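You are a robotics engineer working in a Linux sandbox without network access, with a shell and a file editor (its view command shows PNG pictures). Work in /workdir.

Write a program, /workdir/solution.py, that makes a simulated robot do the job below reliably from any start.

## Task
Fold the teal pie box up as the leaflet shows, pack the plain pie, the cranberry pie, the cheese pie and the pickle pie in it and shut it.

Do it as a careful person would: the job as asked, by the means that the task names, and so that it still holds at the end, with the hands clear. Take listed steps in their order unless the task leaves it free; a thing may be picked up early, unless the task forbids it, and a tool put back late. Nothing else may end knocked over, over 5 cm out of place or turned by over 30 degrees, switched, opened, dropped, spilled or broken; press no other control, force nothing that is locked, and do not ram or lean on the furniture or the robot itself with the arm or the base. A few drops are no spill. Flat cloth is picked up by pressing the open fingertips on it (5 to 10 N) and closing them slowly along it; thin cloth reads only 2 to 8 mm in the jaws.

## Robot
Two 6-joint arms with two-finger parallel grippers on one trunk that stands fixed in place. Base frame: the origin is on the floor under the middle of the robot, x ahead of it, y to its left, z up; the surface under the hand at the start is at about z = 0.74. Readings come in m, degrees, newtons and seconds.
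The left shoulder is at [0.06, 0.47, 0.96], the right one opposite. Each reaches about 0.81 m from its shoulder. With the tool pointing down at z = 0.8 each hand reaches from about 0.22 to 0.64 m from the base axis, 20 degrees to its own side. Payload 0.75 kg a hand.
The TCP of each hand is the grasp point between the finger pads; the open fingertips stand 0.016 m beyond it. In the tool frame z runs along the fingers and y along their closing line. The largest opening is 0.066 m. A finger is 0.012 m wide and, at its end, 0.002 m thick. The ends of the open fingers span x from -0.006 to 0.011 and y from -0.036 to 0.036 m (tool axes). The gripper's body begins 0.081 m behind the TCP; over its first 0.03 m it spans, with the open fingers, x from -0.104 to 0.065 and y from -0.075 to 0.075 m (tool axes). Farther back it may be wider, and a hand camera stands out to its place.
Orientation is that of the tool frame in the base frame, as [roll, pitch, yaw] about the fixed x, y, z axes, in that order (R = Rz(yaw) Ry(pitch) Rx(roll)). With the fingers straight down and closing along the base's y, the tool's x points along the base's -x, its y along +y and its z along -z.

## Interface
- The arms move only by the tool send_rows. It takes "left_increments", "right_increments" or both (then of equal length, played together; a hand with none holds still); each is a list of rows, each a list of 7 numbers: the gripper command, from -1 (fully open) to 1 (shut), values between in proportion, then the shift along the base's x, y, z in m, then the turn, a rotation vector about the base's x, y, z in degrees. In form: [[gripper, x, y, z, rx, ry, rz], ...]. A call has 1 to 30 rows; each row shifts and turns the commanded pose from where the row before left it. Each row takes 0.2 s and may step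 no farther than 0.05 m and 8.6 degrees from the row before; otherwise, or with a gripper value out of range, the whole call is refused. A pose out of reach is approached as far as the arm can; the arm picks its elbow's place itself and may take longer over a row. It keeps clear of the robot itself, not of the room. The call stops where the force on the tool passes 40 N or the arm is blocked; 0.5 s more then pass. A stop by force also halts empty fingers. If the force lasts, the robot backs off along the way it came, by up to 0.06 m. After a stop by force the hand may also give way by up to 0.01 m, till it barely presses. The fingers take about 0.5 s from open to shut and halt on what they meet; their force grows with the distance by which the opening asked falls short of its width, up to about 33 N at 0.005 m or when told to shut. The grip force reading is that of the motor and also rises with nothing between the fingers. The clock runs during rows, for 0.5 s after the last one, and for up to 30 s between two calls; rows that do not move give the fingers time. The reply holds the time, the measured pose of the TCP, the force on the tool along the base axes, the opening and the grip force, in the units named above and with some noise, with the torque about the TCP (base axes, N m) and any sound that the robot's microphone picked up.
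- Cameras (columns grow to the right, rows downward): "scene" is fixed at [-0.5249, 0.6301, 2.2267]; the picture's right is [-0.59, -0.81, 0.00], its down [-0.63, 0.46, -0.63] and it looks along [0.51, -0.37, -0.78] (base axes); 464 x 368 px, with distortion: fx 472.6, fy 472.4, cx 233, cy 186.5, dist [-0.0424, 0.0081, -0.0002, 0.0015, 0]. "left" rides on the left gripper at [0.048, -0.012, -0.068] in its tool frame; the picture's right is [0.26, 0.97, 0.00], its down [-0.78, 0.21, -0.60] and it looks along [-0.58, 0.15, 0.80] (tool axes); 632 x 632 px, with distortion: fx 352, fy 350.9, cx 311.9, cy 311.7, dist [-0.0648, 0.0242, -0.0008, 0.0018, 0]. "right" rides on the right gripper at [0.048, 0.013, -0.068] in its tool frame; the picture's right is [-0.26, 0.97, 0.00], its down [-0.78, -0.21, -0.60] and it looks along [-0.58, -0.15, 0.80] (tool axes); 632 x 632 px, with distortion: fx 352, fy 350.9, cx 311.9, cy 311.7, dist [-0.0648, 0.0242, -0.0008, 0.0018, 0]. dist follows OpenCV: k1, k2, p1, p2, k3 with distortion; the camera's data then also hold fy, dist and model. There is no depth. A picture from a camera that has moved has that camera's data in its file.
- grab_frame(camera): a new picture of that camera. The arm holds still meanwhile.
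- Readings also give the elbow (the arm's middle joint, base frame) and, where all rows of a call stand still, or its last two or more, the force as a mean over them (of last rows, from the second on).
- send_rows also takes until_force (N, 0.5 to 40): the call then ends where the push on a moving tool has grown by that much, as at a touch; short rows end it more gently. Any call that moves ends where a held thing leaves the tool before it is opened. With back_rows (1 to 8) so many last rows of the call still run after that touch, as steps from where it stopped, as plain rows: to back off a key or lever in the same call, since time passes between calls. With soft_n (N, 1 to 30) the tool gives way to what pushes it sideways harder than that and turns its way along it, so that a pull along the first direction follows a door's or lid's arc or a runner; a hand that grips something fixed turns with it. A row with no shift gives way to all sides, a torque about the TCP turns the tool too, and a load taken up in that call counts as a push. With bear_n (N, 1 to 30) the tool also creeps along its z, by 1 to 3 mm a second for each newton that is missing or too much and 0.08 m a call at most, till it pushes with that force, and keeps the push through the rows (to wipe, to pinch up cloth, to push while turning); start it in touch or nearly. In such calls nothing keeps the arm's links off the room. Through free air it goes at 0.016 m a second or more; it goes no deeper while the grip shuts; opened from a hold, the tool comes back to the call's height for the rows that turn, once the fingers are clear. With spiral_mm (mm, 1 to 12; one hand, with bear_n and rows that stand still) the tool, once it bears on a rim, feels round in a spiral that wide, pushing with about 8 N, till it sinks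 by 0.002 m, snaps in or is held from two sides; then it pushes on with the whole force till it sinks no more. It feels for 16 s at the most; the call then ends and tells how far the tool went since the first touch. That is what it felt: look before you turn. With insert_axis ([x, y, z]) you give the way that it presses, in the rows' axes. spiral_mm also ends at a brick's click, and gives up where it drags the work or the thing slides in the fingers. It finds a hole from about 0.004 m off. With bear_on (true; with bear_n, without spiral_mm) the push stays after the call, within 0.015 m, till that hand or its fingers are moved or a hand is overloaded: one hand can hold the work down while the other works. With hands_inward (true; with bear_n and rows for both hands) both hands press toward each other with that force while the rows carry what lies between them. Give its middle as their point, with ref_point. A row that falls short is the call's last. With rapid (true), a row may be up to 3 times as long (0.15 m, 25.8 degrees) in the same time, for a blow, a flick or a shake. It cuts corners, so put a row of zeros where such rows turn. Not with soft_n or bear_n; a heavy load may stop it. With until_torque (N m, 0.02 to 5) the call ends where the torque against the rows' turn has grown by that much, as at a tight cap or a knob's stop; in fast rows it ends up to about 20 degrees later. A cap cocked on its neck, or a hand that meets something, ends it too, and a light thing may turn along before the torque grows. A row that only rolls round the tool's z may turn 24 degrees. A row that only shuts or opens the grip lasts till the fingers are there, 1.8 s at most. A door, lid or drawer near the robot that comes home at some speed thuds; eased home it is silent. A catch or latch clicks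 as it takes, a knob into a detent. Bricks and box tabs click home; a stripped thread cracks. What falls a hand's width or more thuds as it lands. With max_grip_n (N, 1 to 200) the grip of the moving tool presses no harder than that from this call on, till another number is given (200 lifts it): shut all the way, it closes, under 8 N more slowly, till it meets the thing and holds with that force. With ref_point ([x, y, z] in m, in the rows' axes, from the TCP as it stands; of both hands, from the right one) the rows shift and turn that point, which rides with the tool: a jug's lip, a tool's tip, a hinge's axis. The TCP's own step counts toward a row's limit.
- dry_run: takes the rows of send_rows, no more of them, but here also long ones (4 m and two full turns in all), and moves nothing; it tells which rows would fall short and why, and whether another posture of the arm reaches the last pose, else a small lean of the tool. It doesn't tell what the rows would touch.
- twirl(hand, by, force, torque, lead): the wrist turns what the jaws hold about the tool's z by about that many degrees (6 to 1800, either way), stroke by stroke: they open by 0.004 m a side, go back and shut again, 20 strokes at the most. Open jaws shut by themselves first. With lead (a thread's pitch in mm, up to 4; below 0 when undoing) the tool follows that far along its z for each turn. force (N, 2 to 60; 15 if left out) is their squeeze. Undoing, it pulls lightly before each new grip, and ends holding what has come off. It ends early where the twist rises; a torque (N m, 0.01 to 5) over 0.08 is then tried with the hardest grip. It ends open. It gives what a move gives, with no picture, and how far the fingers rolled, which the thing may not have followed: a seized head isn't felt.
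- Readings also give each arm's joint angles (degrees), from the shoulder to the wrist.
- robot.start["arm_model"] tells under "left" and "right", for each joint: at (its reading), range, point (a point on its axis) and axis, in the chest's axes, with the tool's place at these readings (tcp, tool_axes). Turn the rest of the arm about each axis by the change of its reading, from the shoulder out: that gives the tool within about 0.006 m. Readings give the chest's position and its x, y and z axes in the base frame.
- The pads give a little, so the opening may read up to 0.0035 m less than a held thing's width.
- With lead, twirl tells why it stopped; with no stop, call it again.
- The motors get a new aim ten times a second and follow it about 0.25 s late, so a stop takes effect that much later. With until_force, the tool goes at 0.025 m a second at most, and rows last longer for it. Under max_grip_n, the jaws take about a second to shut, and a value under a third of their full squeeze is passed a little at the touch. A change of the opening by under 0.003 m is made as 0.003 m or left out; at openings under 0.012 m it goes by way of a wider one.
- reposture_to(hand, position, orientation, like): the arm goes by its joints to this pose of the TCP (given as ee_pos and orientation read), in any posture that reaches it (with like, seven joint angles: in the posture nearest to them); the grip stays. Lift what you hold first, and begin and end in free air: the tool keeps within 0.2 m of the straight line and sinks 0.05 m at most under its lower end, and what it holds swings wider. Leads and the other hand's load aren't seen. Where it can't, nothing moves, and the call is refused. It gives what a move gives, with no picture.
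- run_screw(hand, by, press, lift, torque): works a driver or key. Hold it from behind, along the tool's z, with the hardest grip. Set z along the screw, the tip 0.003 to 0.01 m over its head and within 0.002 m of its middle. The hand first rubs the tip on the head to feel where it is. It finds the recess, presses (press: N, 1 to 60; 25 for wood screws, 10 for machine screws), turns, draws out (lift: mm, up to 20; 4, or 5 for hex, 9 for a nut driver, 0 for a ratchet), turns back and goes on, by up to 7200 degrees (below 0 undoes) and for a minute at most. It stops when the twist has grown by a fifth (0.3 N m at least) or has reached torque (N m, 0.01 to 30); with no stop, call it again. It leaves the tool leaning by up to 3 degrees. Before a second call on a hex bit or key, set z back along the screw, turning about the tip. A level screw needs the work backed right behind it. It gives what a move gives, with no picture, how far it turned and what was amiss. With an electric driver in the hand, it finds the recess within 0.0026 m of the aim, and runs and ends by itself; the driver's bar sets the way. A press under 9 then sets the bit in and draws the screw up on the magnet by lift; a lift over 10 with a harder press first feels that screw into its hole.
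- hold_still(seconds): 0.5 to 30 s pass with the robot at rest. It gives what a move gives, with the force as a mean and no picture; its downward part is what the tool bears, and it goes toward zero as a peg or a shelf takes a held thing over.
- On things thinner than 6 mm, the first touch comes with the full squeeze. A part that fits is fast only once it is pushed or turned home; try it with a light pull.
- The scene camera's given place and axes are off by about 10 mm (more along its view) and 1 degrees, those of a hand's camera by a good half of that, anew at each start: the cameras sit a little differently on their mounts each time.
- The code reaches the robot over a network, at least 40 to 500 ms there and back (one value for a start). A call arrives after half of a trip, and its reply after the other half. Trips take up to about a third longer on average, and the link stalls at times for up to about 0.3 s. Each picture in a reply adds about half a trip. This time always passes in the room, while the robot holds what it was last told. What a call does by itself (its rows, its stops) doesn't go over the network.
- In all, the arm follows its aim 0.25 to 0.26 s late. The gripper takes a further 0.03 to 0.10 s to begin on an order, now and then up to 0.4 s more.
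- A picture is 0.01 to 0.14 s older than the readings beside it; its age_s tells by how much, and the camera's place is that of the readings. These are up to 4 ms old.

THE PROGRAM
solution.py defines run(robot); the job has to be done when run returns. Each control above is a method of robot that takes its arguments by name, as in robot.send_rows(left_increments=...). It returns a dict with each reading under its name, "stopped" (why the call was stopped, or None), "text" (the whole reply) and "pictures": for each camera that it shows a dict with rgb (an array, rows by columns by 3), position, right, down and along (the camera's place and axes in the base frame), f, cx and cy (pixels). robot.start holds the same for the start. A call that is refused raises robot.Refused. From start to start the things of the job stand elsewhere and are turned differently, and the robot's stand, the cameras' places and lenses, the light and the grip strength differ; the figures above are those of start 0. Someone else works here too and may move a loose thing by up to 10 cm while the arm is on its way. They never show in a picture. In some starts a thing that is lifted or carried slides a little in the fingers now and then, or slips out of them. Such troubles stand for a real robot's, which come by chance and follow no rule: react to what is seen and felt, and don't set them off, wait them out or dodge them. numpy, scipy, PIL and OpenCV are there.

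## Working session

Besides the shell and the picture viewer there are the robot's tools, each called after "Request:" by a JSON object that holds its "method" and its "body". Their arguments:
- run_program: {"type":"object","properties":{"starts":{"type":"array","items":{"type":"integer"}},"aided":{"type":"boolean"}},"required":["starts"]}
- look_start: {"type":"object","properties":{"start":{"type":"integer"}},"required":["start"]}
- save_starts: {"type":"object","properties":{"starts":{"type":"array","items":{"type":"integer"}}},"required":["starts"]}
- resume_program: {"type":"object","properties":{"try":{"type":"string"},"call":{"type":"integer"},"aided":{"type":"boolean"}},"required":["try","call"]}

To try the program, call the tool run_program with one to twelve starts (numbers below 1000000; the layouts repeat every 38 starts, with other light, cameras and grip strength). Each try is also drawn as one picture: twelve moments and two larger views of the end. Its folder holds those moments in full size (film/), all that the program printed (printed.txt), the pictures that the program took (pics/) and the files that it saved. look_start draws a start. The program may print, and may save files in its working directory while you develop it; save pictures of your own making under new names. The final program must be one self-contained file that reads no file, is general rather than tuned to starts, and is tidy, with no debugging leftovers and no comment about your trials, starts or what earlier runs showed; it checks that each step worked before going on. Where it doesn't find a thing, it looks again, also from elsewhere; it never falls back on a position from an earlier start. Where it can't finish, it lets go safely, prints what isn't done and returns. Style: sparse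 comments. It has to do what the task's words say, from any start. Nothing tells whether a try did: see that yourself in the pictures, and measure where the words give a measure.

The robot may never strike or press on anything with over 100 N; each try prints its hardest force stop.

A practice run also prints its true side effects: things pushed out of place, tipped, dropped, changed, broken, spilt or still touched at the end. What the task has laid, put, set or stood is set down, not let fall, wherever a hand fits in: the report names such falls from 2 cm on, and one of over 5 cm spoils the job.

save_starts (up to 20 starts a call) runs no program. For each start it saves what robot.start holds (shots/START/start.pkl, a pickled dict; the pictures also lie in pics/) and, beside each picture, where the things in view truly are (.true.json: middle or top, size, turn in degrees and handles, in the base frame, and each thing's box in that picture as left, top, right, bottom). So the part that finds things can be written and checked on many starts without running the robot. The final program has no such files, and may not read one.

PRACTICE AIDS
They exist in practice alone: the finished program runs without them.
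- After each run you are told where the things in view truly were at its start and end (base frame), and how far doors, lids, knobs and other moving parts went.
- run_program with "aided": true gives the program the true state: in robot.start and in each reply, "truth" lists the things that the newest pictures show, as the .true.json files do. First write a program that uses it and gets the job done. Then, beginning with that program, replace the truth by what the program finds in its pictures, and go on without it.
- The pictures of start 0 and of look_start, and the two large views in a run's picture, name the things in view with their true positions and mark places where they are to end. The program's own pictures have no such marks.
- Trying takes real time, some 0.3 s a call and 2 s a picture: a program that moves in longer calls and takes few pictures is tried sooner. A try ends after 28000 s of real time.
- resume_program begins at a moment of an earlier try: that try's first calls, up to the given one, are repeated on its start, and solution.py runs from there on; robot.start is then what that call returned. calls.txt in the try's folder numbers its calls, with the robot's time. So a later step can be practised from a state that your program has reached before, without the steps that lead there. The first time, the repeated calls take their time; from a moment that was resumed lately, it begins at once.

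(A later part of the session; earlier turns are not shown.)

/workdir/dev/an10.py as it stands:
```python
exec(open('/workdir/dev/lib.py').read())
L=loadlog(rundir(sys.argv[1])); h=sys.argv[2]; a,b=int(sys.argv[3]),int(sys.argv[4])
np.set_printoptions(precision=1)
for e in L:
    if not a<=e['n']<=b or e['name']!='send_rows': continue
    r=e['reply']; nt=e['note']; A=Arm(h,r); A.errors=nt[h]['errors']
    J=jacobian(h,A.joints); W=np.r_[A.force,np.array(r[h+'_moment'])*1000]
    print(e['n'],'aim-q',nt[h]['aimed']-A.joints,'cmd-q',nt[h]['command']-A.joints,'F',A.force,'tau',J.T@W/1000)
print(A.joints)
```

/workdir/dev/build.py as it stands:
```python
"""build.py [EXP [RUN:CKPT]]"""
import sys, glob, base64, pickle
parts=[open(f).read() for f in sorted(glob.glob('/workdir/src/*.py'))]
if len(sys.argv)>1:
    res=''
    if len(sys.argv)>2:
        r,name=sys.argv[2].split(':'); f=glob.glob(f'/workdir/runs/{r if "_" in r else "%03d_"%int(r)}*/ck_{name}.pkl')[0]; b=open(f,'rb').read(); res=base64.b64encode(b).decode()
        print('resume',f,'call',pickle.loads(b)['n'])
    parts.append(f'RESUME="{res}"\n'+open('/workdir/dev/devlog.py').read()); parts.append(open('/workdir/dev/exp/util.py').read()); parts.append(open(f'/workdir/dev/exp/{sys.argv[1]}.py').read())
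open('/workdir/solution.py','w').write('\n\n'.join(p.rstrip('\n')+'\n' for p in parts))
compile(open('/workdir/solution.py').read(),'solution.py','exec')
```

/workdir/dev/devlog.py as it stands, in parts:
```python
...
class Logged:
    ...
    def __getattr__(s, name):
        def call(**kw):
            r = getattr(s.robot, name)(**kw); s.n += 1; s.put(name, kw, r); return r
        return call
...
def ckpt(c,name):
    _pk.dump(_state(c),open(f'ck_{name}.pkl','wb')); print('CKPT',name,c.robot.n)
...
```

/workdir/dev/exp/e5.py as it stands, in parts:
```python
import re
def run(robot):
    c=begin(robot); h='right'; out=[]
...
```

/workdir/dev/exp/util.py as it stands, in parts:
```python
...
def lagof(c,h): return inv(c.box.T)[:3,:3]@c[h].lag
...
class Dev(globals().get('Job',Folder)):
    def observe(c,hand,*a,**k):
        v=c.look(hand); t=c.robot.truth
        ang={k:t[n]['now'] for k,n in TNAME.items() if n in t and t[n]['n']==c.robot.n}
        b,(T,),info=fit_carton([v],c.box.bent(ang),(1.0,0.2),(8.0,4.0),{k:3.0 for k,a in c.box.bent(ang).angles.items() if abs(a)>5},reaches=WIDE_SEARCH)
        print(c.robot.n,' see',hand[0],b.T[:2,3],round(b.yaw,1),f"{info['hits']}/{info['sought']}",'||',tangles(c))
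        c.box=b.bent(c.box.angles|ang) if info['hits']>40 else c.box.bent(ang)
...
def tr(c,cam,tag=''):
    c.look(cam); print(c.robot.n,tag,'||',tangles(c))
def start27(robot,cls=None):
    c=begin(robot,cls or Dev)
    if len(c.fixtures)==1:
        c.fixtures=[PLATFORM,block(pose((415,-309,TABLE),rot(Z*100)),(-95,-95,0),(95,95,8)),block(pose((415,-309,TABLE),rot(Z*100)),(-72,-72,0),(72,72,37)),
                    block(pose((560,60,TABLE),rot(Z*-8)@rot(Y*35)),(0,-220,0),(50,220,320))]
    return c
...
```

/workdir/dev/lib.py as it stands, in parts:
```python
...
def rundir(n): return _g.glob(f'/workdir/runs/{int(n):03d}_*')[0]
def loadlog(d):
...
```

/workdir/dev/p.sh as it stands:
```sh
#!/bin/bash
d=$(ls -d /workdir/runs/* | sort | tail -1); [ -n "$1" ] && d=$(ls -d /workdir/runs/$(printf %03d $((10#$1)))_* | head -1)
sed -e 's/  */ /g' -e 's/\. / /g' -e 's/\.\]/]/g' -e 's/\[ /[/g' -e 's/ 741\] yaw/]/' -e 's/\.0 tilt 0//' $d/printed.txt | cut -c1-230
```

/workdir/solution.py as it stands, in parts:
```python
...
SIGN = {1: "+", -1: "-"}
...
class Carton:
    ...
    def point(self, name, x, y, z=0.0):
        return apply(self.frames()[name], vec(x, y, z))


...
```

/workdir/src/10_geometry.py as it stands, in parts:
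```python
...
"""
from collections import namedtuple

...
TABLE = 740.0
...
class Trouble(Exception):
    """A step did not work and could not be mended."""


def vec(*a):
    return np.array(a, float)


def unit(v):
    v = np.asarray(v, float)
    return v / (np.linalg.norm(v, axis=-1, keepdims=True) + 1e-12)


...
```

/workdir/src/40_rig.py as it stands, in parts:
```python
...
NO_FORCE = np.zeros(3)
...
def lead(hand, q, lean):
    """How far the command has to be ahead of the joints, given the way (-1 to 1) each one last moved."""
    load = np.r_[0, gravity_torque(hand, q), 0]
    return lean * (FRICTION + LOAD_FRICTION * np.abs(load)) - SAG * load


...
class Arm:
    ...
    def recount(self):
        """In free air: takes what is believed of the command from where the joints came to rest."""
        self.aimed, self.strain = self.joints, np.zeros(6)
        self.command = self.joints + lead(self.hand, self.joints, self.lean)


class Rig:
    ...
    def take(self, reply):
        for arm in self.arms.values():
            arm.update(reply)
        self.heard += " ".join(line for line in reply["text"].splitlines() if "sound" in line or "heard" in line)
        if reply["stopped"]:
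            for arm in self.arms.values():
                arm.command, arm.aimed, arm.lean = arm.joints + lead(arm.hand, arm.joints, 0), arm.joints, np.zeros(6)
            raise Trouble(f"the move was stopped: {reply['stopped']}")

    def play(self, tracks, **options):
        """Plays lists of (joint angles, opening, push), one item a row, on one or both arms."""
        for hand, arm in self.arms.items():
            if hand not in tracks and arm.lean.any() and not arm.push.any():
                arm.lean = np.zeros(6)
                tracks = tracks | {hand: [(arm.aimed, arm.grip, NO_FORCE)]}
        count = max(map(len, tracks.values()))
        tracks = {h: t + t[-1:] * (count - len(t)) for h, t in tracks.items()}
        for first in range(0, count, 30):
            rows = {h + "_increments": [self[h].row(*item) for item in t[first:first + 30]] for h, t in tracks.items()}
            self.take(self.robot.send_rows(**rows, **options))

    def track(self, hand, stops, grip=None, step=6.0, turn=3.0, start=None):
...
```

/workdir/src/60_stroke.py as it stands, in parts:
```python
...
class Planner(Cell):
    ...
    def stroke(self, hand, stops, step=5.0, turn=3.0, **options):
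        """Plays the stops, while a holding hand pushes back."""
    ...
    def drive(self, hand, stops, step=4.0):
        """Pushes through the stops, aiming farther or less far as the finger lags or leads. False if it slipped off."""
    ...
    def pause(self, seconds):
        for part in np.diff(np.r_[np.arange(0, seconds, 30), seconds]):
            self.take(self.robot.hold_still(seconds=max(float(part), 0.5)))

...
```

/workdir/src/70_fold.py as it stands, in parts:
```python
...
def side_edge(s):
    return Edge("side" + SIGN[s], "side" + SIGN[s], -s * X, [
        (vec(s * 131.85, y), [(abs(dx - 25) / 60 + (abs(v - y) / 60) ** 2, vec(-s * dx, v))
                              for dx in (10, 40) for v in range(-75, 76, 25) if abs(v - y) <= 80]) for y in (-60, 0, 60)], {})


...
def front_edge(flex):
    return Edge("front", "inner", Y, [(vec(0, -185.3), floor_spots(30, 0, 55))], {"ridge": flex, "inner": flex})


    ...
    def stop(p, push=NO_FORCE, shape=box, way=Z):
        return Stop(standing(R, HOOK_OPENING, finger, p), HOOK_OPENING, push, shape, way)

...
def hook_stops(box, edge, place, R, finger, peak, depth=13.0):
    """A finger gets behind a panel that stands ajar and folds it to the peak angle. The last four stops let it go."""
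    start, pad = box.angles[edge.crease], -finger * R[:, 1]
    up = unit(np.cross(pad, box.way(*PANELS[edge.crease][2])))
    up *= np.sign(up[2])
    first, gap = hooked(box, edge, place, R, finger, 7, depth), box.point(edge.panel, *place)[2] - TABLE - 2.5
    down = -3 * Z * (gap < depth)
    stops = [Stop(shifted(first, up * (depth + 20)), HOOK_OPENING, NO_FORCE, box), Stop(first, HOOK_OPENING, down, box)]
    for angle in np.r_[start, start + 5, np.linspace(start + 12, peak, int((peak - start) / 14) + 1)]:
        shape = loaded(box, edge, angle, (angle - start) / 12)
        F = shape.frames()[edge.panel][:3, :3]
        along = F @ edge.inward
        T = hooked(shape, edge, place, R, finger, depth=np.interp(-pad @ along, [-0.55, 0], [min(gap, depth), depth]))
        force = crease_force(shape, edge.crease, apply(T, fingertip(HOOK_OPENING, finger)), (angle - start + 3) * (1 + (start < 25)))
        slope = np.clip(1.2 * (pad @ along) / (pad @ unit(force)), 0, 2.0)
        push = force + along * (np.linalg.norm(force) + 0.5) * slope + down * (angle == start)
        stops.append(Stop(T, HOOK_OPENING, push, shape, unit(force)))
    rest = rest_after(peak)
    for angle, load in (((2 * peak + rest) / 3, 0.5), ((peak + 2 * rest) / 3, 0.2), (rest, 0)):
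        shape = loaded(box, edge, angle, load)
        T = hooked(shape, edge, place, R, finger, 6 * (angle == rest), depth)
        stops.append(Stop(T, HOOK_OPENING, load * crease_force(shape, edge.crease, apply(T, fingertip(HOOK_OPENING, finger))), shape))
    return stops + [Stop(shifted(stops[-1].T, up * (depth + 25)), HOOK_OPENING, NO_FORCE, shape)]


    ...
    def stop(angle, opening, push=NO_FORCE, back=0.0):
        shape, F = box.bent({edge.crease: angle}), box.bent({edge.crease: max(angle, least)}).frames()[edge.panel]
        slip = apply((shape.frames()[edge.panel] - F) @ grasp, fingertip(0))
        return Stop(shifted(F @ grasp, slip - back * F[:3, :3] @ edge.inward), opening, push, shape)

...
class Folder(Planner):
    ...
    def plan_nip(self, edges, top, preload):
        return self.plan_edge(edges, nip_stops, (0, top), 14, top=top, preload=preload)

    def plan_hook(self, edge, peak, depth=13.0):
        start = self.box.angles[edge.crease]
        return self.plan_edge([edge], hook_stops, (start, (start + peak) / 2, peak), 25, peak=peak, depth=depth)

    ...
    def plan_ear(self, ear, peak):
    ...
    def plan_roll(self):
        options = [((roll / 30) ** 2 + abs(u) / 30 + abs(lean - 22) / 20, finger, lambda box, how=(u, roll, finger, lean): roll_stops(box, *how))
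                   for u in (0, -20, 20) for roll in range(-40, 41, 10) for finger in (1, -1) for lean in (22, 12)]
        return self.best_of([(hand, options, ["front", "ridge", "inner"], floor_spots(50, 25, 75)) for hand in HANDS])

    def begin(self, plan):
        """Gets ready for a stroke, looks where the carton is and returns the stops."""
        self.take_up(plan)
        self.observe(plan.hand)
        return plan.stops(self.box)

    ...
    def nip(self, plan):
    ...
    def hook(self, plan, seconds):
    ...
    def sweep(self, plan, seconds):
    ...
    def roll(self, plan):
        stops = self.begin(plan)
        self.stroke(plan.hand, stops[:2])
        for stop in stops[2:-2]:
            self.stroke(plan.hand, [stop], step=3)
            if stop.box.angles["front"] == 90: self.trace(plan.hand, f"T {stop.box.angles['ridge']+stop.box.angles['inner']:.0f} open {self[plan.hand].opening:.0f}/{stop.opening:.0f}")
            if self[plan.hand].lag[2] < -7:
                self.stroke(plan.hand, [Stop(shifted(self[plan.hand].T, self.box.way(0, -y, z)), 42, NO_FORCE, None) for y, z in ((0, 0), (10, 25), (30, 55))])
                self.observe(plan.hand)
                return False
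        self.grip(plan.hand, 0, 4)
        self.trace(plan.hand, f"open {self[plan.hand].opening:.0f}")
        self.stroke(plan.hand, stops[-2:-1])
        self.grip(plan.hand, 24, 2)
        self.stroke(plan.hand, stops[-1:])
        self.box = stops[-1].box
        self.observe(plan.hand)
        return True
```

Request:
{"method": "resume_program", "body": {"try": "038_start27", "call": 274, "aided": true}}

```text
start 27: the program ran to its end; ended at 1038 s after 84 calls; force stops 0; side effects: pie box is still touched; picture: runs/039_start27/film.png
truly, at the start (base frame, m): teal pie box middle [0.365, 0.06, 0.741], turned -12.0 degrees; plain pie middle [0.466, -0.345, 0.76], turned 100.0 degrees; teal pie box inside top [0.366, 0.062, 0.743], turned -12.0 degrees; cranberry pie middle [0.45, -0.258, 0.76], turned 140.0 degrees; cheese pie middle [0.379, -0.36, 0.76], turned -180.0 degrees; pickle pie middle [0.363, -0.274, 0.76], turned -140.0 degrees; teal pie box left front ear middle [0.235, -0.032, 0.741], turned to -0.0 degrees (shut 90.0, open 0.0); teal pie box left side middle [0.258, 0.082, 0.741], turned to 0.0 degrees (shut 90.0, open 0.0); teal pie box front wall middle [0.342, -0.052, 0.741], turned to -0.0 degrees (shut 90.0, open 0.0); teal pie box wall top middle [0.337, -0.077, 0.741], turned to 0.0 degrees (shut 90.0, open 0.0); teal pie box inner wall middle [0.332, -0.102, 0.741], turned to 0.0 degrees (shut 90.0, open 0.0); pie tray middle [0.415, -0.309, 0.744], turned 100.0 degrees; teal pie box right front ear middle [0.449, -0.076, 0.741], turned to -0.0 degrees (shut 90.0, open 0.0); teal pie box left back ear middle [0.281, 0.194, 0.741], turned to 0.0 degrees (shut 90.0, open 0.0); teal pie box right side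 middle [0.472, 0.039, 0.741], turned to 0.0 degrees (shut 90.0, open 0.0); teal pie box back wall middle [0.388, 0.172, 0.741], turned to -0.0 degrees (shut 90.0, open 0.0)
truly, at the end (base frame, m): teal pie box middle [0.401, 0.053, 0.741], turned -1.0 degrees; plain pie middle [0.466, -0.345, 0.76], turned 100.0 degrees; teal pie box inside top [0.401, 0.055, 0.743], turned -1.0 degrees; cranberry pie middle [0.45, -0.258, 0.76], turned 140.0 degrees; cheese pie middle [0.379, -0.36, 0.76], turned -180.0 degrees; pickle pie middle [0.363, -0.274, 0.76], turned -140.0 degrees; teal pie box inner wall middle [0.399, -0.065, 0.806], turned to 7.9 degrees (shut 90.0, open 0.0); teal pie box back wall middle [0.403, 0.167, 0.741], turned to 0.0 degrees (shut 90.0, open 0.0); teal pie box wall top middle [0.399, -0.066, 0.781], turned to 32.3 degrees (shut 90.0, open 0.0); teal pie box front wall middle [0.4, -0.052, 0.76], turned to 53.2 degrees (shut 90.0, open 0.0); teal pie box left side middle [0.312, 0.054, 0.764], turned to 83.4 degrees (shut 90.0, open 0.0); teal pie box right side middle [0.491, 0.052, 0.764], turned to 80.3 degrees (shut 90.0, open 0.0); teal pie box left front ear middle [0.339, -0.038, 0.767], turned to 82.5 degrees (shut 90.0, open 0.0); teal pie box left back ear middle [0.31, 0.167, 0.763], turned to -8.9 degrees (shut 90.0, open 0.0); teal pie box right front ear middle [0.462, -0.041, 0.768], turned to 80.2 degrees (shut 90.0, open 0.0); teal pie box right back ear middle [0.493, 0.165, 0.763], turned to -1.3 degrees (shut 90.0, open 0.0)
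truly, parts that move: teal pie box left front ear turns from 90 (shut) to 0 (open) degrees: -0 at the start, -21.6 to 136.8 on the way, 82.5 at the end; teal pie box left side turns from 90 (shut) to 0 (open) degrees: 0 at the start, 0 to 143.5 on the way, 83.4 at the end; teal pie box front wall turns from 90 (shut) to 0 (open) degrees: -0 at the start, -1.8 to 94 on the way, 53.2 at the end; teal pie box wall top turns from 90 (shut) to 0 (open) degrees: 0 at the start, -0.2 to 60.9 on the way, 32.3 at the end; teal pie box inner wall turns from 90 (shut) to 0 (open) degrees: 0 at the start, -0.1 to 22.5 on the way, 7.9 at the end; teal pie box right front ear turns from 90 (shut) to 0 (open) degrees: -0 at the start, -1.4 to 127.9 on the way, 80.2 at the end; teal pie box left back ear turns from 90 (shut) to 0 (open) degrees: 0 at the start, -21.2 to 0 on the way, -8.9 at the end; teal pie box right side turns from 90 (shut) to 0 (open) degrees: 0 at the start, 0 to 134.9 on the way, 80.3 at the end
PLAN 0.78 right at [-88, -120, 36] z [20, 13, -97] y [-92, -31, -23] ease 19 hold [-3, 90] z [0, 0, -100] y [1, -100]
283  see r [401.5  53. ] -0.6 213/282 || side-=86 side+=80 fear-=-2 bear-=-9 bear+=-1 inner=1 box=402,51,-1
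286    lag [ 1.4 -1.2  0.8] F 8 || side-=88 fear-=137 fear+=-1
289  see r [401.2  51.8] -0.6 193/233 || side-=81 fear-=78
PLAN 1.30 right at [85, -140, 30] z [-20, 43, -88] y [98, 11, -17] ease 14 hold [-3, 90] z [0, 0, -100] y [1, -100]
293  see r [400.9  51.3] -0.9 91/114 || 
296    lag [-3.4  1.8 -1.5] F 10 || side+=77 fear+=127
299  see r [401.   52.2] -0.8 130/172 || side+=76 fear+=72
CKPT ears 299
PLAN 0.66 right at [3, -175, 23] z [-4, 24, -97] y [-1, 97, 24] ease 27 hold [0, 32] z [0, -21, -98] y [-100, -1]
305  see r [399.1  51.7] -0.6 59/69 || 
315  see r [400.2  51.9] -0.5 69/78 || front=4 ridge=15 inner=0
CKPT nip 315
PLAN 0.38 right at [4, -172, 31] z [-7, 46, -88] y [-1, 88, 47] ease 23 hold [0, 32] z [0, -21, -98] y [-100, -1]
318  see r [400.9  52.4] -0.5 76/77 || 
332  see r [400.3  53.3] -0.4 114/136 || side-=80 side+=74 fear+=74 front=48 ridge=16 inner=2 box=401,51,-1
CKPT hook 332
PLAN 0.44 right at [-3, -178, 65] z [0, 37, -93] y [0, -93, -37] ease 9 hold [1, 55] z [-10, -39, -91] y [-97, 25]
339  see r [400.1  54.5] -0.6 163/226 || box=401,52,-1
346   T 46 open 41/42 lag [-0.6 -0.9 -0.3] F 8 || side-=79 fear-=107 fear+=101 front=93 ridge=32 inner=8
348   T 57 open 41/42 lag [-0.4 -0.6 -0.1] F 9 || side+=75 fear-=112 fear+=105 front=94 ridge=39 inner=11
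350   T 68 open 41/42 lag [-0.5 -0.2  1. ] F 9 || side+=78 fear-=113 fear+=110 ridge=51 inner=12
352   T 80 open 41/42 lag [-0.7  1.1 -0.7] F 12 || side-=80 side+=80 fear+=113 ridge=58
354   T 91 open 43/43 lag [-1.   2.6 -3.7] F 20 || side-=81 side+=81 fear-=115 fear+=114 ridge=60 inner=19
356   T 102 open 43/43 lag [-1.4  2.1 -8. ] F 30 || side-=83 side+=83 fear-=116 fear+=115 front=93 ridge=61 inner=22 box=401,53,-1
358  see r [400.7  54.9] -0.4 135/187 || side+=80 fear-=82 fear+=80 front=53 ridge=32 inner=8
CKPT roll 358
```

```bash
cd /workdir
cat > dev/exp/e2.py <<'E'
def run(robot):
    c=start27(robot); c.verbose=False
    for s in (-1,1):
        peak=152
        for k in range(2):
            p=c.plan_hook(side_edge(s),peak); st=c.begin(p); c.stroke(p.hand,st[1:2])
            c.drive(p.hand,st[2:-4]+st[-5:-4]); tr(c,p.hand,f'peak F {c[p.hand].force} lag {lagof(c,p.hand)}'); c.pause(30); tr(c,p.hand,'held')
            c.stroke(p.hand,st[-4:],step=7); c.box=st[-1].box; c.observe(p.hand)
            a=c.box.angles['side'+SIGN[s]]
            if a>89: break
            peak+=(93-a)/0.7
    c.observe('left'); c.observe('right')
    ckpt(c,'sides')
    for ear in ('fear-','fear+'):
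        c.sweep(c.plan_ear(ear,136),3)
        if c.box.angles[ear]<55: return
    ckpt(c,'ears'); c.verbose=False
    c.nip(c.plan_nip([front_edge(26)],20,7)); ckpt(c,'nip')
    if c.box.point('inner',0,-185.3)[2]<TABLE+7: return
    c.hook(c.plan_hook(front_edge(7),90),3); ckpt(c,'hook')
    if c.box.angles['front']<30: return
    c.verbose=True
    c.roll(c.plan_roll()); ckpt(c,'roll'); print(c.heard)
E
python3 dev/build.py e2 38:sides
```

```text
resume /workdir/runs/038_start27/ck_sides.pkl call 274
```

Request:
{"method": "resume_program", "body": {"try": "038_start27", "call": 274, "aided": true}}

```text
start 27: the program crashed; ended at 1228 s after 144 calls; force stops 0; side effects: pie box is still touched; pie box front is still touched; pie box inner is still touched; picture: runs/040_start27/film.png
truly, at the start (base frame, m): teal pie box middle [0.365, 0.06, 0.741], turned -12.0 degrees; plain pie middle [0.466, -0.345, 0.76], turned 100.0 degrees; teal pie box inside top [0.366, 0.062, 0.743], turned -12.0 degrees; cranberry pie middle [0.45, -0.258, 0.76], turned 140.0 degrees; cheese pie middle [0.379, -0.36, 0.76], turned -180.0 degrees; pickle pie middle [0.363, -0.274, 0.76], turned -140.0 degrees; teal pie box left front ear middle [0.235, -0.032, 0.741], turned to -0.0 degrees (shut 90.0, open 0.0); teal pie box left side middle [0.258, 0.082, 0.741], turned to 0.0 degrees (shut 90.0, open 0.0); teal pie box front wall middle [0.342, -0.052, 0.741], turned to -0.0 degrees (shut 90.0, open 0.0); teal pie box wall top middle [0.337, -0.077, 0.741], turned to 0.0 degrees (shut 90.0, open 0.0); teal pie box inner wall middle [0.332, -0.102, 0.741], turned to 0.0 degrees (shut 90.0, open 0.0); pie tray middle [0.415, -0.309, 0.744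], turned 100.0 degrees; teal pie box right front ear middle [0.449, -0.076, 0.741], turned to -0.0 degrees (shut 90.0, open 0.0); teal pie box left back ear middle [0.281, 0.194, 0.741], turned to 0.0 degrees (shut 90.0, open 0.0); teal pie box right side middle [0.472, 0.039, 0.741], turned to 0.0 degrees (shut 90.0, open 0.0); teal pie box back wall middle [0.388, 0.172, 0.741], turned to -0.0 degrees (shut 90.0, open 0.0)
truly, at the end (base frame, m): teal pie box middle [0.397, 0.051, 0.741], turned 0.0 degrees; plain pie middle [0.466, -0.345, 0.76], turned 100.0 degrees; teal pie box inside top [0.397, 0.053, 0.743], turned 0.0 degrees; teal pie box wall top middle [0.397, -0.037, 0.786], turned to 97.4 degrees (shut 90.0, open 0.0); teal pie box inner wall middle [0.397, -0.023, 0.766], turned to 54.3 degrees (shut 90.0, open 0.0); teal pie box front wall middle [0.397, -0.04, 0.764], turned to 89.9 degrees (shut 90.0, open 0.0); teal pie box right front ear middle [0.455, -0.037, 0.764], turned to 89.6 degrees (shut 90.0, open 0.0); teal pie box left front ear middle [0.34, -0.037, 0.764], turned to 89.6 degrees (shut 90.0, open 0.0); teal pie box back wall middle [0.398, 0.165, 0.742], turned to 0.0 degrees (shut 90.0, open 0.0); teal pie box right side middle [0.484, 0.051, 0.764], turned to 90.2 degrees (shut 90.0, open 0.0); teal pie box left side middle [0.311, 0.051, 0.764], turned to 90.3 degrees (shut 90.0, open 0.0); teal pie box right back ear middle [0.484, 0.165, 0.764], turned to -1.0 degrees (shut 90.0, open 0.0); teal pie box left back ear middle [0.294, 0.159, 0.764], turned to -41.3 degrees (shut 90.0, open 0.0); teal pie box lid middle [0.398, 0.274, 0.742], turned to -0.0 degrees (shut 90.0, open 0.0); teal pie box right lid wing middle [0.497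, 0.277, 0.742], turned to 0.0 degrees (shut 90.0, open 0.0); teal pie box left lid wing middle [0.298, 0.278, 0.742], turned to 0.1 degrees (shut 90.0, open 0.0)
truly, parts that move: teal pie box left front ear turns from 90 (shut) to 0 (open) degrees: -0 at the start, -72.6 to 139.3 on the way, 89.6 at the end; teal pie box left side turns from 90 (shut) to 0 (open) degrees: 0 at the start, 0 to 158.8 on the way, 90.3 at the end; teal pie box front wall turns from 90 (shut) to 0 (open) degrees: -0 at the start, -0 to 91 on the way, 89.9 at the end; teal pie box wall top turns from 90 (shut) to 0 (open) degrees: 0 at the start, 0 to 98 on the way, 97.4 at the end; teal pie box inner wall turns from 90 (shut) to 0 (open) degrees: 0 at the start, -0.1 to 54.4 on the way, 54.3 at the end; teal pie box right front ear turns from 90 (shut) to 0 (open) degrees: -0 at the start, -11.5 to 129.7 on the way, 89.6 at the end; teal pie box left back ear turns from 90 (shut) to 0 (open) degrees: 0 at the start, -72.6 to 0 on the way, -41.3 at the end; teal pie box right side turns from 90 (shut) to 0 (open) degrees: 0 at the start, 0 to 139.9 on the way, 90.2 at the end
56/68 || box=398,49,0
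370  see r [396.3  50.3] 0.2 67/77 || front=3 ridge=15 inner=0 box=398,50,0
CKPT nip 370
PLAN 0.38 right at [4, -172, 30] z [-7, 46, -88] y [0, 88, 47] ease 23 hold [0, 32] z [0, -21, -98] y [-100, 0]
372  see r [396.2  50.3] 0.1 61/73 || 
386  see r [395.4  51.7] 0.3 113/139 || side-=85 side+=77 fear-=83 fear+=75 front=48 ridge=17 inner=2
CKPT hook 386
PLAN 0.44 right at [3, -178, 65] z [0, 37, -93] y [0, 93, 37] ease 16 hold [3, 54] z [-21, -35, -91] y [-86, 51]
392  see r [395.3  52.1] 0.1 53/83 || fear-=82 inner=1 box=398,51,0
399   T 46 open 41/42 lag [ 0.5 -0.4  1.8] F 9 || fear-=93 fear+=97 front=91 ridge=36 inner=10
401   T 57 open 41/42 lag [0.3 1.3 1.3] F 8 || side+=78 fear-=97 fear+=100 ridge=44 inner=11
403   T 69 open 41/42 lag [0.6 1.3 3. ] F 11 || side+=81 fear+=103 ridge=58
405   T 80 open 41/42 lag [0.5 2.6 2.9] F 11 || side+=84 fear-=98 fear+=104 ridge=66 inner=13
407   T 91 open 44/43 lag [0.3 4.1 2.3] F 15 || side-=86 side+=86 fear+=105 ridge=70 inner=21
409   T 102 open 44/43 lag [-0.4  3.1 -0.5] F 14 || side-=87 side+=88 fear+=104 ridge=71 inner=28
411   T 113 open 41/41 lag [-0.7  3.   2.5] F 9 || side-=89 side+=89 fear-=94 fear+=94 ridge=91 inner=25 box=397,51,0
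413   T 124 open 37/37 lag [-0.3  1.1  0.8] F 9 || side-=90 side+=90 fear-=92 fear+=92 front=90 ridge=98 inner=26
415   T 135 open 33/33 lag [ 0.  -0.7 -1.7] F 10 || fear-=91 fear+=90 inner=32
417   T 147 open 29/28 lag [ 0.2 -0.9 -2.4] F 6 || fear-=90 inner=42
Traceback (most recent call last):
  File "solution.py", line 1617, in run
    c.roll(c.plan_roll()); ckpt(c,'roll'); print(c.heard)
    ~~~~~~^^^^^^^^^^^^^^^
  File "solution.py", line 1506, in roll
    self.stroke(plan.hand, [stop], step=3)
    ~~~~~~~~~~~^^^^^^^^^^^^^^^^^^^^^^^^^^^
  File "solution.py", line 1167, in stroke
    self.play(tracks, **options)
    ~~~~~~~~~^^^^^^^^^^^^^^^^^^^
  File "solution.py", line 771, in play
    self.take(self.robot.send_rows(**rows, **options))
    ~~~~~~~~~^^^^^^^^^^^^^^^^^^^^^^^^^^^^^^^^^^^^^^^^^
  File "solution.py", line 759, in take
    raise Trouble(f"the move was stopped: {reply['stopped']}")
<run_path>.Trouble: the move was stopped: stopped in row 2 (right hand): the held thing left the tool; the commanded pose is now the measured one
```

```bash
cd /workdir && dev/p.sh 40 | head -42; python3 - <<'E'
exec(open('/workdir/dev/lib.py').read())
L=loadlog(rundir(40)); print(L[-1]['reply']['text'][:1500]); print([k for k in L[-1]['reply']])
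import collections
print(set(l.split(':')[0] for e in L for l in e['reply']['text'].splitlines()))
E
```

```text
PLAN 1.14 left at [-87, -57, 59] z [51, -26, -82] y [86, 10, 50] ease 13 hold [11, -80] z [-11, 39, -91] y [96, 28]
276 see l [402.4 52.3] -0.7 108/137 || side-=86 side+=80 fear-=-2 fear+=-1 bear-=-9 bear+=-1 inner=1 box=402,51,-1
286 peak F [-16.4 18.3 21.2] lag [4.7 -1.4 -2.9] || side-=151 fear-=-40 bear-=-40
288 held || side-=159 fear-=-73 bear-=-73 box=402,50,-1
290 see l [402.5 52.9] -0.6 105/137 || side-=95 fear-=-41 bear-=-41
PLAN 2.01 left at [87, 5, 56] z [-29, -60, -74] y [90, 10, -43] ease 8 hold [-15, -26] z [39, 11, -91] y [27, -96]
298 see l [401.5 50.3] -0.9 86/96 || 
309 peak F [11.6 -5.4 3.9] lag [-2.9 4.1 -11.2] || side+=139 fear+=-10 bear+=-10
311 held || side+=140 fear+=-12 bear+=-12 box=401,50,0
313 see l [400.5 50 ] -0.5 85/94 || side+=83 fear+=-1 bear+=-1
PLAN 1.48 left at [84, 8, 54] z [-32, -47, -82] y [-90, -10, 41] ease 4 hold [-15, -26] z [39, 11, -91] y [27, -96]
319 see l [399.5 49.7] -0.2 205/240 || box=401,50,-1
329 peak F [0.3 -3.2 4.5] lag [-36.8 -31.5 5 ] || side+=87 box=399,49,-1
331 held || side+=83 box=398,49,-1
333 see l [396.7 48.8] -0.2 197/234 || box=398,50,0
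334 see l [396.7 48.7] -0.1 195/233 || 
335 see r [398.1 50.9] -0.7 5/8 || 
CKPT sides 335
PLAN 0.82 right at [-106, -112, 37] z [6, 11, -99] y [99, -10, 5] ease 14 hold [-3, 90] z [0, 0, -100] y [0, -100]
342 see r [397.2 52 ] 0.1 94/96 || 
347 see r [398.6 50.5] -0.6 83/103 || side-=88 fear-=79
PLAN 1.12 right at [84, -140, 31] z [-20, 42, -88] y [98, 11, -17] ease 15 hold [-3, 90] z [0, 0, -100] y [0, -100]
349 see r [397.2 50.1] -0.4 97/120 || 
354 see r [397 50.8] -0.1 132/173 || side+=80 fear+=73
CKPT ears 354
PLAN 0.67 right at [3, -175, 22] z [-3, 24, -97] y [0, 97, 24] ease 27 hold [0, 32] z [0, -21, -98] y [-100, 0]
360 see r [395.9 50.1] 0.1 56/68 || box=398,49,0
370 see r [396.3 50.3] 0.2 67/77 || front=3 ridge=15 inner=0 box=398,50,0
CKPT nip 370
PLAN 0.38 right at [4, -172, 30] z [-7, 46, -88] y [0, 88, 47] ease 23 hold [0, 32] z [0, -21, -98] y [-100, 0]
372 see r [396.2 50.3] 0.1 61/73 || 
386 see r [395.4 51.7] 0.3 113/139 || side-=85 side+=77 fear-=83 fear+=75 front=48 ridge=17 inner=2
CKPT hook 386
PLAN 0.44 right at [3, -178, 65] z [0, 37, -93] y [0, 93, 37] ease 16 hold [3, 54] z [-21, -35, -91] y [-86, 51]
392 see r [395.3 52.1] 0.1 53/83 || fear-=82 inner=1 box=398,51,0
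399 T 46 open 41/42 lag [0.5 -0.4 1.8] F 9 || fear-=93 fear+=97 front=91 ridge=36 inner=10
401 T 57 open 41/42 lag [0.3 1.3 1.3] F 8 || side+=78 fear-=97 fear+=100 ridge=44 inner=11
403 T 69 open 41/42 lag [0.6 1.3 3 ] F 11 || side+=81 fear+=103 ridge=58
405 T 80 open 41/42 lag [0.5 2.6 2.9] F 11 || side+=84 fear-=98 fear+=104 ridge=66 inner=13
407 T 91 open 44/43 lag [0.3 4.1 2.3] F 15 || side-=86 side+=86 fear+=105 ridge=70 inner=21
409 T 102 open 44/43 lag [-0.4 3.1 -0.5] F 14 || side-=87 side+=88 fear+=104 ridge=71 inner=28
411 T 113 open 41/41 lag [-0.7 3 2.5] F 9 || side-=89 side+=89 fear-=94 fear+=94 ridge=91 inner=25 box=397,51,0
clock: 1228.1
left_ee_pos: [0.4042, 0.1037, 0.7645]
left_orientation: [179.8, -26.7, -115.0]
left_force: [-2.6, 2.2, 5.1]
left_moment: [0.05, 0.02, -0.02]
left_grip_width: 0.0658
left_finger_force: 0.0
left_joint angles: [36.7, 43.3, 0.0, 87.1, 35.3, 49.8, 78.4]
left_elbow: [0.2601, 0.3211, 1.137]
right_ee_pos: [0.3977, -0.031, 0.7764]
right_orientation: [178.0, 0.3, -179.6]
right_force: [0.3, 0.6, 2.5]
right_moment: [-0.05, -0.02, -0.03]
right_grip_width: 0.0242
right_finger_force: 1.2
right_joint angles: [52.1, 52.1, 0.0, 61.7, 1.1, 64.5, 51.2]
right_elbow: [0.2281, -0.2541, 1.0972]
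left joints allow a turn about the tool's z of: [250.0, -90.0]
right joints allow a turn about the tool's z of: [120.0, -220.0]
chest position: [-0.0001, -0.0002, 0.96]
chest axes: [[1.0, 0.0, 0.0001], [0.0, 1.0, 0.0], [-0.0001, 0.0, 1.0]]
stopped in row 2 (right hand): the held thing left the tool; the commanded pose is now the measured one
['stopped', 'text', 'clock', 'left_ee_pos', 'left_orientation', 'left_force', 'left_moment', 'left_grip_width', 'left_finger_force', 'left_joint angles', 'left_elbow', 'right_ee_pos', 'right_orientation', 'right_force', 'right_moment', 'right_grip_width', 'right_finger_force', 'right_joint angles', 'right_elbow', "left joints allow a turn about the tool's z of", "right joints allow a turn about the tool's z of", 'chest position', 'chest axes', 'stopped in row 2 (right hand)', 'truth', 'pictures']
{'left_mean force', 'right_finger_force', 'right_joint angles', 'left_elbow', 'right_elbow', 'chest axes', 'right_ee_pos', 'left_ee_pos', 'right_grip_width', 'left_joint angles', 'clock', 'right_mean force', 'right_moment', 'left_force', 'taken', 'left_orientation', 'right_orientation', 'left_finger_force', "right joints allow a turn about the tool's z of", 'left_grip_width', 'left_moment', 'chest position', "left joints allow a turn about the tool's z of", 'right_force', 'stopped in row 2 (right hand)'}
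```

```bash
cd /workdir && python3 dev/an10.py 40 left 297 329 | cut -c1-200
```

```text
297 aim-q [-0.1  0.6 -0.7  0.1  0.1 -0. ] cmd-q [-0.1 -0.8 -1.3 -0.2  0.1 -0. ] F [ 2.2 -1.1 -0.5] tau [ 0.4  0.  -0.3 -0.  -0.4 -0. ]
299 aim-q [-0.2  0.4 -1.1  0.2  0.5 -0.6] cmd-q [-0.3 -1.7 -1.1 -0.3  0.4 -0.4] F [ 6.4 -4.1 -1.1] tau [ 0.8 -0.5 -1.6 -0.2 -1.5  0. ]
300 aim-q [-0.1 -0.   0.   0.1 -0.   0.2] cmd-q [-0.4 -2.4  0.  -0.4 -0.1  0.4] F [11.2 -6.8 -3.2] tau [ 1.6 -0.1 -2.4 -0.3 -2.5  0. ]
301 aim-q [-0.   0.2 -0.4  0.2  0.3 -0. ] cmd-q [-0.7 -2.2 -0.4 -0.3  0.4  0.1] F [11.  -5.1 -4.8] tau [ 2.3  1.  -1.7  0.1 -2.4  0. ]
302 aim-q [ 0.1  0.2 -0.6  0.1  0.2 -0.3] cmd-q [-1.  -2.1 -0.5 -0.4  0.5 -0.2] F [12.2 -6.2 -3.8] tau [ 2.3  0.1 -2.5 -0.1 -2.7  0.1]
303 aim-q [ 0.2  0.1 -0.6 -0.   0.  -0.2] cmd-q [-1.6 -2.1 -0.4 -0.5  0.5 -0.2] F [12.5 -4.2 -3.2] tau [ 3.3 -0.2 -2.5  0.1 -2.6  0.1]
304 aim-q [ 1.   0.4 -0.8 -0.  -0.1 -0.2] cmd-q [-1.3 -1.6 -0.4 -0.3  0.6 -0.2] F [10.7 -3.7 -1.9] tau [ 2.9 -0.6 -2.5 -0.  -2.2  0.1]
305 aim-q [ 1.   0.3 -1.   0.2  0.3 -0.5] cmd-q [-1.3 -1.5 -0.5  0.1  0.9 -0.6] F [11.4 -6.4 -2.7] tau [ 2.1 -0.5 -2.9 -0.4 -2.5  0.1]
306 aim-q [ 0.7  0.3 -0.6  0.1  0.1 -0.9] cmd-q [-1.2 -1.5 -0.   0.2  0.5 -0.9] F [13.5 -5.7 -0.2] tau [ 3.3 -2.3 -4.1 -0.6 -2.9  0.2]
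307 aim-q [ 0.4  0.7 -0.2  0.2  0.4 -0.5] cmd-q [-1.2 -1.   0.3  0.5  0.7 -0.6] F [13.4 -7.5  1.3] tau [ 2.5 -3.3 -4.9 -1.  -2.8  0.2]
308 aim-q [ 0.1  1.   0.1  0.3  0.1 -0.3] cmd-q [-1.4 -0.7  0.6  0.6  0.4 -0.4] F [11.6 -5.4  3.9] tau [ 2.6 -4.4 -5.  -1.1 -2.3  0.2]
312 aim-q [ 0.2  0.8 -1.5  0.1  1.1  0.1] cmd-q [ 0.4  0.3 -2.5  0.   1.3 -0.1] F [-10.5   6.2   0.5] tau [-1.5  1.1  2.4  0.3  2.3 -0. ]
314 aim-q [ 0.1 -0.2 -0.4 -0.5 -0.1  0.4] cmd-q [-0.1 -0.6 -0.4 -0.5 -0.3  0.2] F [-3.6  3.5  0.6] tau [0.  0.2 0.8 0.2 1.  0. ]
315 aim-q [ 0.  -0.1 -1.1 -0.3  0.3  0.1] cmd-q [-0.1 -0.5 -1.2 -0.3  0.2 -0.1] F [ 4.9 -2.5 -0.1] tau [ 0.9 -0.6 -1.  -0.1 -1.  -0. ]
316 aim-q [ 0.1 -0.1  2.7  0.2 -1.3  0.4] cmd-q [ 0.  -1.7  1.7 -0.2 -1.1  0.4] F [-7.2  5.1 -0.6] tau [-0.7  1.3  1.7  0.3  1.7 -0. ]
317 aim-q [-0.1  0.3 -1.9  0.3  1.1 -0.7] cmd-q [ 0.  -2.2 -2.   0.2  1.  -0.5] F [12.3 -7.8 -2.4] tau [ 1.6 -0.5 -2.2 -0.1 -2.8  0. ]
318 aim-q [-0.1  0.2 -0.5 -0.   0.3  0.1] cmd-q [-0.2 -0.3 -1.6 -0.1  0.5 -0. ] F [-5.6  4.1  1.6] tau [-0.5 -0.1  0.9  0.   1.4  0. ]
320 aim-q [ 0.1 -0.2  0.8 -0.  -0.5  0.6] cmd-q [-0.1 -2.7  0.7 -0.5 -0.6  0.8] F [11.4 -7.2 -4.2] tau [ 1.6  0.4 -1.9 -0.  -2.6 -0. ]
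321 aim-q [ 0.  -0.   0.3 -0.1 -0.3  0.4] cmd-q [-0.3 -2.4  0.3 -0.6 -0.3  0.6] F [12.4 -7.7 -3.5] tau [ 1.8 -0.1 -2.5 -0.1 -2.8  0. ]
322 aim-q [ 0.   0.   0.1 -0.1 -0.2  0.3] cmd-q [-0.6 -2.3  0.1 -0.6 -0.1  0.4] F [12.7 -6.9 -2.9] tau [ 2.3 -0.5 -2.7 -0.  -2.8  0. ]
323 aim-q [ 0.1  0.2 -0.2 -0.2 -0.2  0. ] cmd-q [-0.9 -2.1 -0.1 -0.7  0.   0.2] F [12.8 -6.3 -3.1] tau [ 2.6 -0.4 -2.7  0.1 -2.8  0. ]
324 aim-q [ 0.3 -0.1  0.1 -0.4 -0.6  0.5] cmd-q [-1.6 -2.2  0.4 -0.9 -0.2  0.6] F [11.9 -5.1 -2.5] tau [ 2.8 -0.6 -2.7  0.1 -2.6  0. ]
325 aim-q [ 0.4 -0.2 -0.  -0.5 -0.6  0.3] cmd-q [-2.  -2.1  0.4 -0.8  0.1  0.3] F [13.8 -4.7 -2.3] tau [ 3.8 -1.  -3.2  0.2 -2.9  0.1]
326 aim-q [ 0.2 -0.3  0.5 -0.5 -0.6  0.1] cmd-q [-1.9 -2.1  1.  -0.6 -0.1  0.1] F [14.2 -6.1 -1.8] tau [ 3.3 -1.5 -3.7 -0.  -3.1  0.1]
327 aim-q [-0.2  0.3  0.6 -0.3 -0.2 -0.1] cmd-q [-1.8 -1.4  1.1 -0.2  0.2 -0.1] F [14.6 -8.1  0.7] tau [ 2.7 -3.3 -5.1 -0.6 -3.3  0.2]
328 aim-q [-4.2 -0.4  0.1 -1.   1.9 -0.2] cmd-q [ 0.3 -0.2  0.1  0.2  0.  -0.2] F [ 0.3 -3.2  4.5] tau [-1.4 -2.9 -1.9 -1.3  0.1  0.1]
[ -30.1   56.4   62.6  -42.2   63.9 -119.6]
```

```bash
cd /workdir && python3 - <<'E'
s=open('src/10_geometry.py').read()
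s=s.replace('''    """A step did not work and could not be mended."""
''','''    """A step did not work and could not be mended."""


class Stopped(Trouble):
    """The robot cut a move short."""
''').replace("from collections import namedtuple","import re\nfrom collections import namedtuple")
open('src/10_geometry.py','w').write(s)
s=open('src/40_rig.py').read()
s=s.replace('''            raise Trouble(f"the move was stopped: {reply['stopped']}")

    def play(self, tracks, **options):
        """Plays lists of (joint angles, opening, push), one item a row, on one or both arms."""''','''        return reply["stopped"]

    def play(self, tracks, carrying=False, **options):
        """Plays lists of (joint angles, opening, push), one item a row, on one or both arms."""''')
s=s.replace('''        for first in range(0, count, 30):
            rows = {h + "_increments": [self[h].row(*item) for item in t[first:first + 30]] for h, t in tracks.items()}
            self.take(self.robot.send_rows(**rows, **options))
''','''        done = 0
        while done < count:
            rows = {h + "_increments": [self[h].row(*item) for item in t[done:done + 30]] for h, t in tracks.items()}
            stopped = self.take(self.robot.send_rows(**rows, **options))
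            if stopped and (carrying or "left the tool" not in stopped):
                raise Stopped(stopped)
            row = re.search(r"row (\\d+)", stopped or "")
            done += max(int(row[1]) - 1, 1) if row else 30
''')
s=s.replace('''arm.command, arm.aimed, arm.lean = arm.joints + lead(arm.hand, arm.joints, 0), arm.joints, np.zeros(6)''','''arm.lean, arm.push = np.zeros(6), NO_FORCE
                arm.recount()''')
open('src/40_rig.py','w').write(s)
s=open('src/70_fold.py').read()
s=s.replace('''        slope = np.clip(1.2 * (pad @ along) / (pad @ unit(force)), 0, 2.0)
''','''        force += unit(force) * np.clip(0.5 * (angle - 132), 0, 7) * edge.crease.startswith("side")
        slope = np.clip(1.2 * (pad @ along) / max(pad @ unit(force), 0.05), 0, 2.0)
''')
s=s.replace('''            if stop.box.angles["front"] == 90: self.trace''','''            if stop.box.angles["front"] == 90 and stop.box.angles['ridge']+stop.box.angles['inner']>120: self.trace''')
open('src/70_fold.py','w').write(s)
E
grep -n "take(" src/*.py
cat > dev/exp/e2.py <<'E'
def run(robot):
    c=start27(robot)
    c.roll(c.plan_roll()); ckpt(c,'roll'); print(c.heard)
    c.pause(5); tr(c,'right')
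E
sed -i 's/r = getattr(s.robot, name)(\*\*kw); s.n += 1; s.put(name, kw, r); return r/r = getattr(s.robot, name)(**kw); s.n += 1; s.put(name, kw, r)\n            for l in r["text"].splitlines():\n                if not l.startswith(("left","right","clock","chest","taken","truth")): print(s.n,"!",l[:110])\n            return r/' dev/devlog.py
python3 dev/build.py e2 40:hook
```

```text
src/40_rig.py:132:    def take(self, reply):
src/40_rig.py:153:            stopped = self.take(self.robot.send_rows(**rows, **options))
src/60_stroke.py:200:            self.take(self.robot.hold_still(seconds=max(float(part), 0.5)))
resume /workdir/runs/040_start27/ck_hook.pkl call 386
```

Request:
{"method": "resume_program", "body": {"try": "040_start27", "call": 386, "aided": true}}

```text
start 27: the program ran to its end; ended at 1242 s after 32 calls; force stops 0; side effects: pie box is still touched; picture: runs/041_start27/film.png
truly, at the start (base frame, m): teal pie box middle [0.365, 0.06, 0.741], turned -12.0 degrees; plain pie middle [0.466, -0.345, 0.76], turned 100.0 degrees; teal pie box inside top [0.366, 0.062, 0.743], turned -12.0 degrees; cranberry pie middle [0.45, -0.258, 0.76], turned 140.0 degrees; cheese pie middle [0.379, -0.36, 0.76], turned -180.0 degrees; pickle pie middle [0.363, -0.274, 0.76], turned -140.0 degrees; teal pie box left front ear middle [0.235, -0.032, 0.741], turned to -0.0 degrees (shut 90.0, open 0.0); teal pie box left side middle [0.258, 0.082, 0.741], turned to 0.0 degrees (shut 90.0, open 0.0); teal pie box front wall middle [0.342, -0.052, 0.741], turned to -0.0 degrees (shut 90.0, open 0.0); teal pie box wall top middle [0.337, -0.077, 0.741], turned to 0.0 degrees (shut 90.0, open 0.0); teal pie box inner wall middle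 [0.332, -0.102, 0.741], turned to 0.0 degrees (shut 90.0, open 0.0); pie tray middle [0.415, -0.309, 0.744], turned 100.0 degrees; teal pie box right front ear middle [0.449, -0.076, 0.741], turned to -0.0 degrees (shut 90.0, open 0.0); teal pie box left back ear middle [0.281, 0.194, 0.741], turned to 0.0 degrees (shut 90.0, open 0.0); teal pie box right side middle [0.472, 0.039, 0.741], turned to 0.0 degrees (shut 90.0, open 0.0); teal pie box back wall middle [0.388, 0.172, 0.741], turned to -0.0 degrees (shut 90.0, open 0.0)
truly, at the end (base frame, m): teal pie box middle [0.398, 0.052, 0.741], turned 0.0 degrees; plain pie middle [0.466, -0.345, 0.76], turned 100.0 degrees; teal pie box inside top [0.398, 0.054, 0.743], turned 0.0 degrees; cranberry pie middle [0.45, -0.258, 0.76], turned 140.0 degrees; cheese pie middle [0.379, -0.36, 0.76], turned -180.0 degrees; pickle pie middle [0.363, -0.274, 0.76], turned -140.0 degrees; teal pie box inner wall middle [0.398, -0.042, 0.795], turned to 38.6 degrees (shut 90.0, open 0.0); teal pie box wall top middle [0.398, -0.063, 0.782], turned to 59.2 degrees (shut 90.0, open 0.0); teal pie box front wall middle [0.398, -0.052, 0.76], turned to 56.2 degrees (shut 90.0, open 0.0); teal pie box back wall middle [0.397, 0.166, 0.741], turned to 0.0 degrees (shut 90.0, open 0.0); teal pie box right front ear middle [0.459, -0.039, 0.767], turned to 83.3 degrees (shut 90.0, open 0.0); teal pie box left front ear middle [0.34, -0.037, 0.764], turned to 87.8 degrees (shut 90.0, open 0.0); teal pie box left side middle [0.311, 0.052, 0.764], turned to 90.3 degrees (shut 90.0, open 0.0); teal pie box right side middle [0.487, 0.052, 0.764], turned to 83.5 degrees (shut 90.0, open 0.0); teal pie box left back ear middle [0.294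, 0.159, 0.764], turned to -41.3 degrees (shut 90.0, open 0.0); teal pie box lid middle [0.397, 0.275, 0.741], turned to -0.0 degrees (shut 90.0, open 0.0)
truly, parts that move: teal pie box left front ear turns from 90 (shut) to 0 (open) degrees: -0 at the start, -72.6 to 139.3 on the way, 87.8 at the end; teal pie box left side turns from 90 (shut) to 0 (open) degrees: 0 at the start, 0 to 158.8 on the way, 90.3 at the end; teal pie box front wall turns from 90 (shut) to 0 (open) degrees: -0 at the start, -0 to 91 on the way, 56.2 at the end; teal pie box wall top turns from 90 (shut) to 0 (open) degrees: 0 at the start, 0 to 98 on the way, 59.2 at the end; teal pie box inner wall turns from 90 (shut) to 0 (open) degrees: 0 at the start, -0.1 to 69.6 on the way, 38.6 at the end; teal pie box right front ear turns from 90 (shut) to 0 (open) degrees: -0 at the start, -11.5 to 129.7 on the way, 83.3 at the end; teal pie box left back ear turns from 90 (shut) to 0 (open) degrees: 0 at the start, -72.6 to 0 on the way, -41.3 at the end; teal pie box right side turns from 90 (shut) to 0 (open) degrees: 0 at the start, 0 to 139.9 on the way, 83.5 at the end
PLAN 0.44 right at [3, -178, 65] z [0, 37, -93] y [0, 93, 37] ease 16 hold [3, 54] z [-21, -35, -91] y [-86, 51]
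392  see r [394.8  52.4] 0.1 58/89 || side-=85 side+=77 fear-=82 fear+=75 bear-=-41 bear+=-1 front=48 ridge=17 inner=2 box=397,51,0
408 ! stopped in row 2 (right hand): the held thing left the tool; the commanded pose is now the measured one
416  see r [395.7  53.7] 0.9 61/67 || side-=90 side+=84 fear-=88 fear+=84 front=58 ridge=60 inner=39 box=398,52,0
CKPT roll 416

418  || fear+=83 front=56 ridge=59
```

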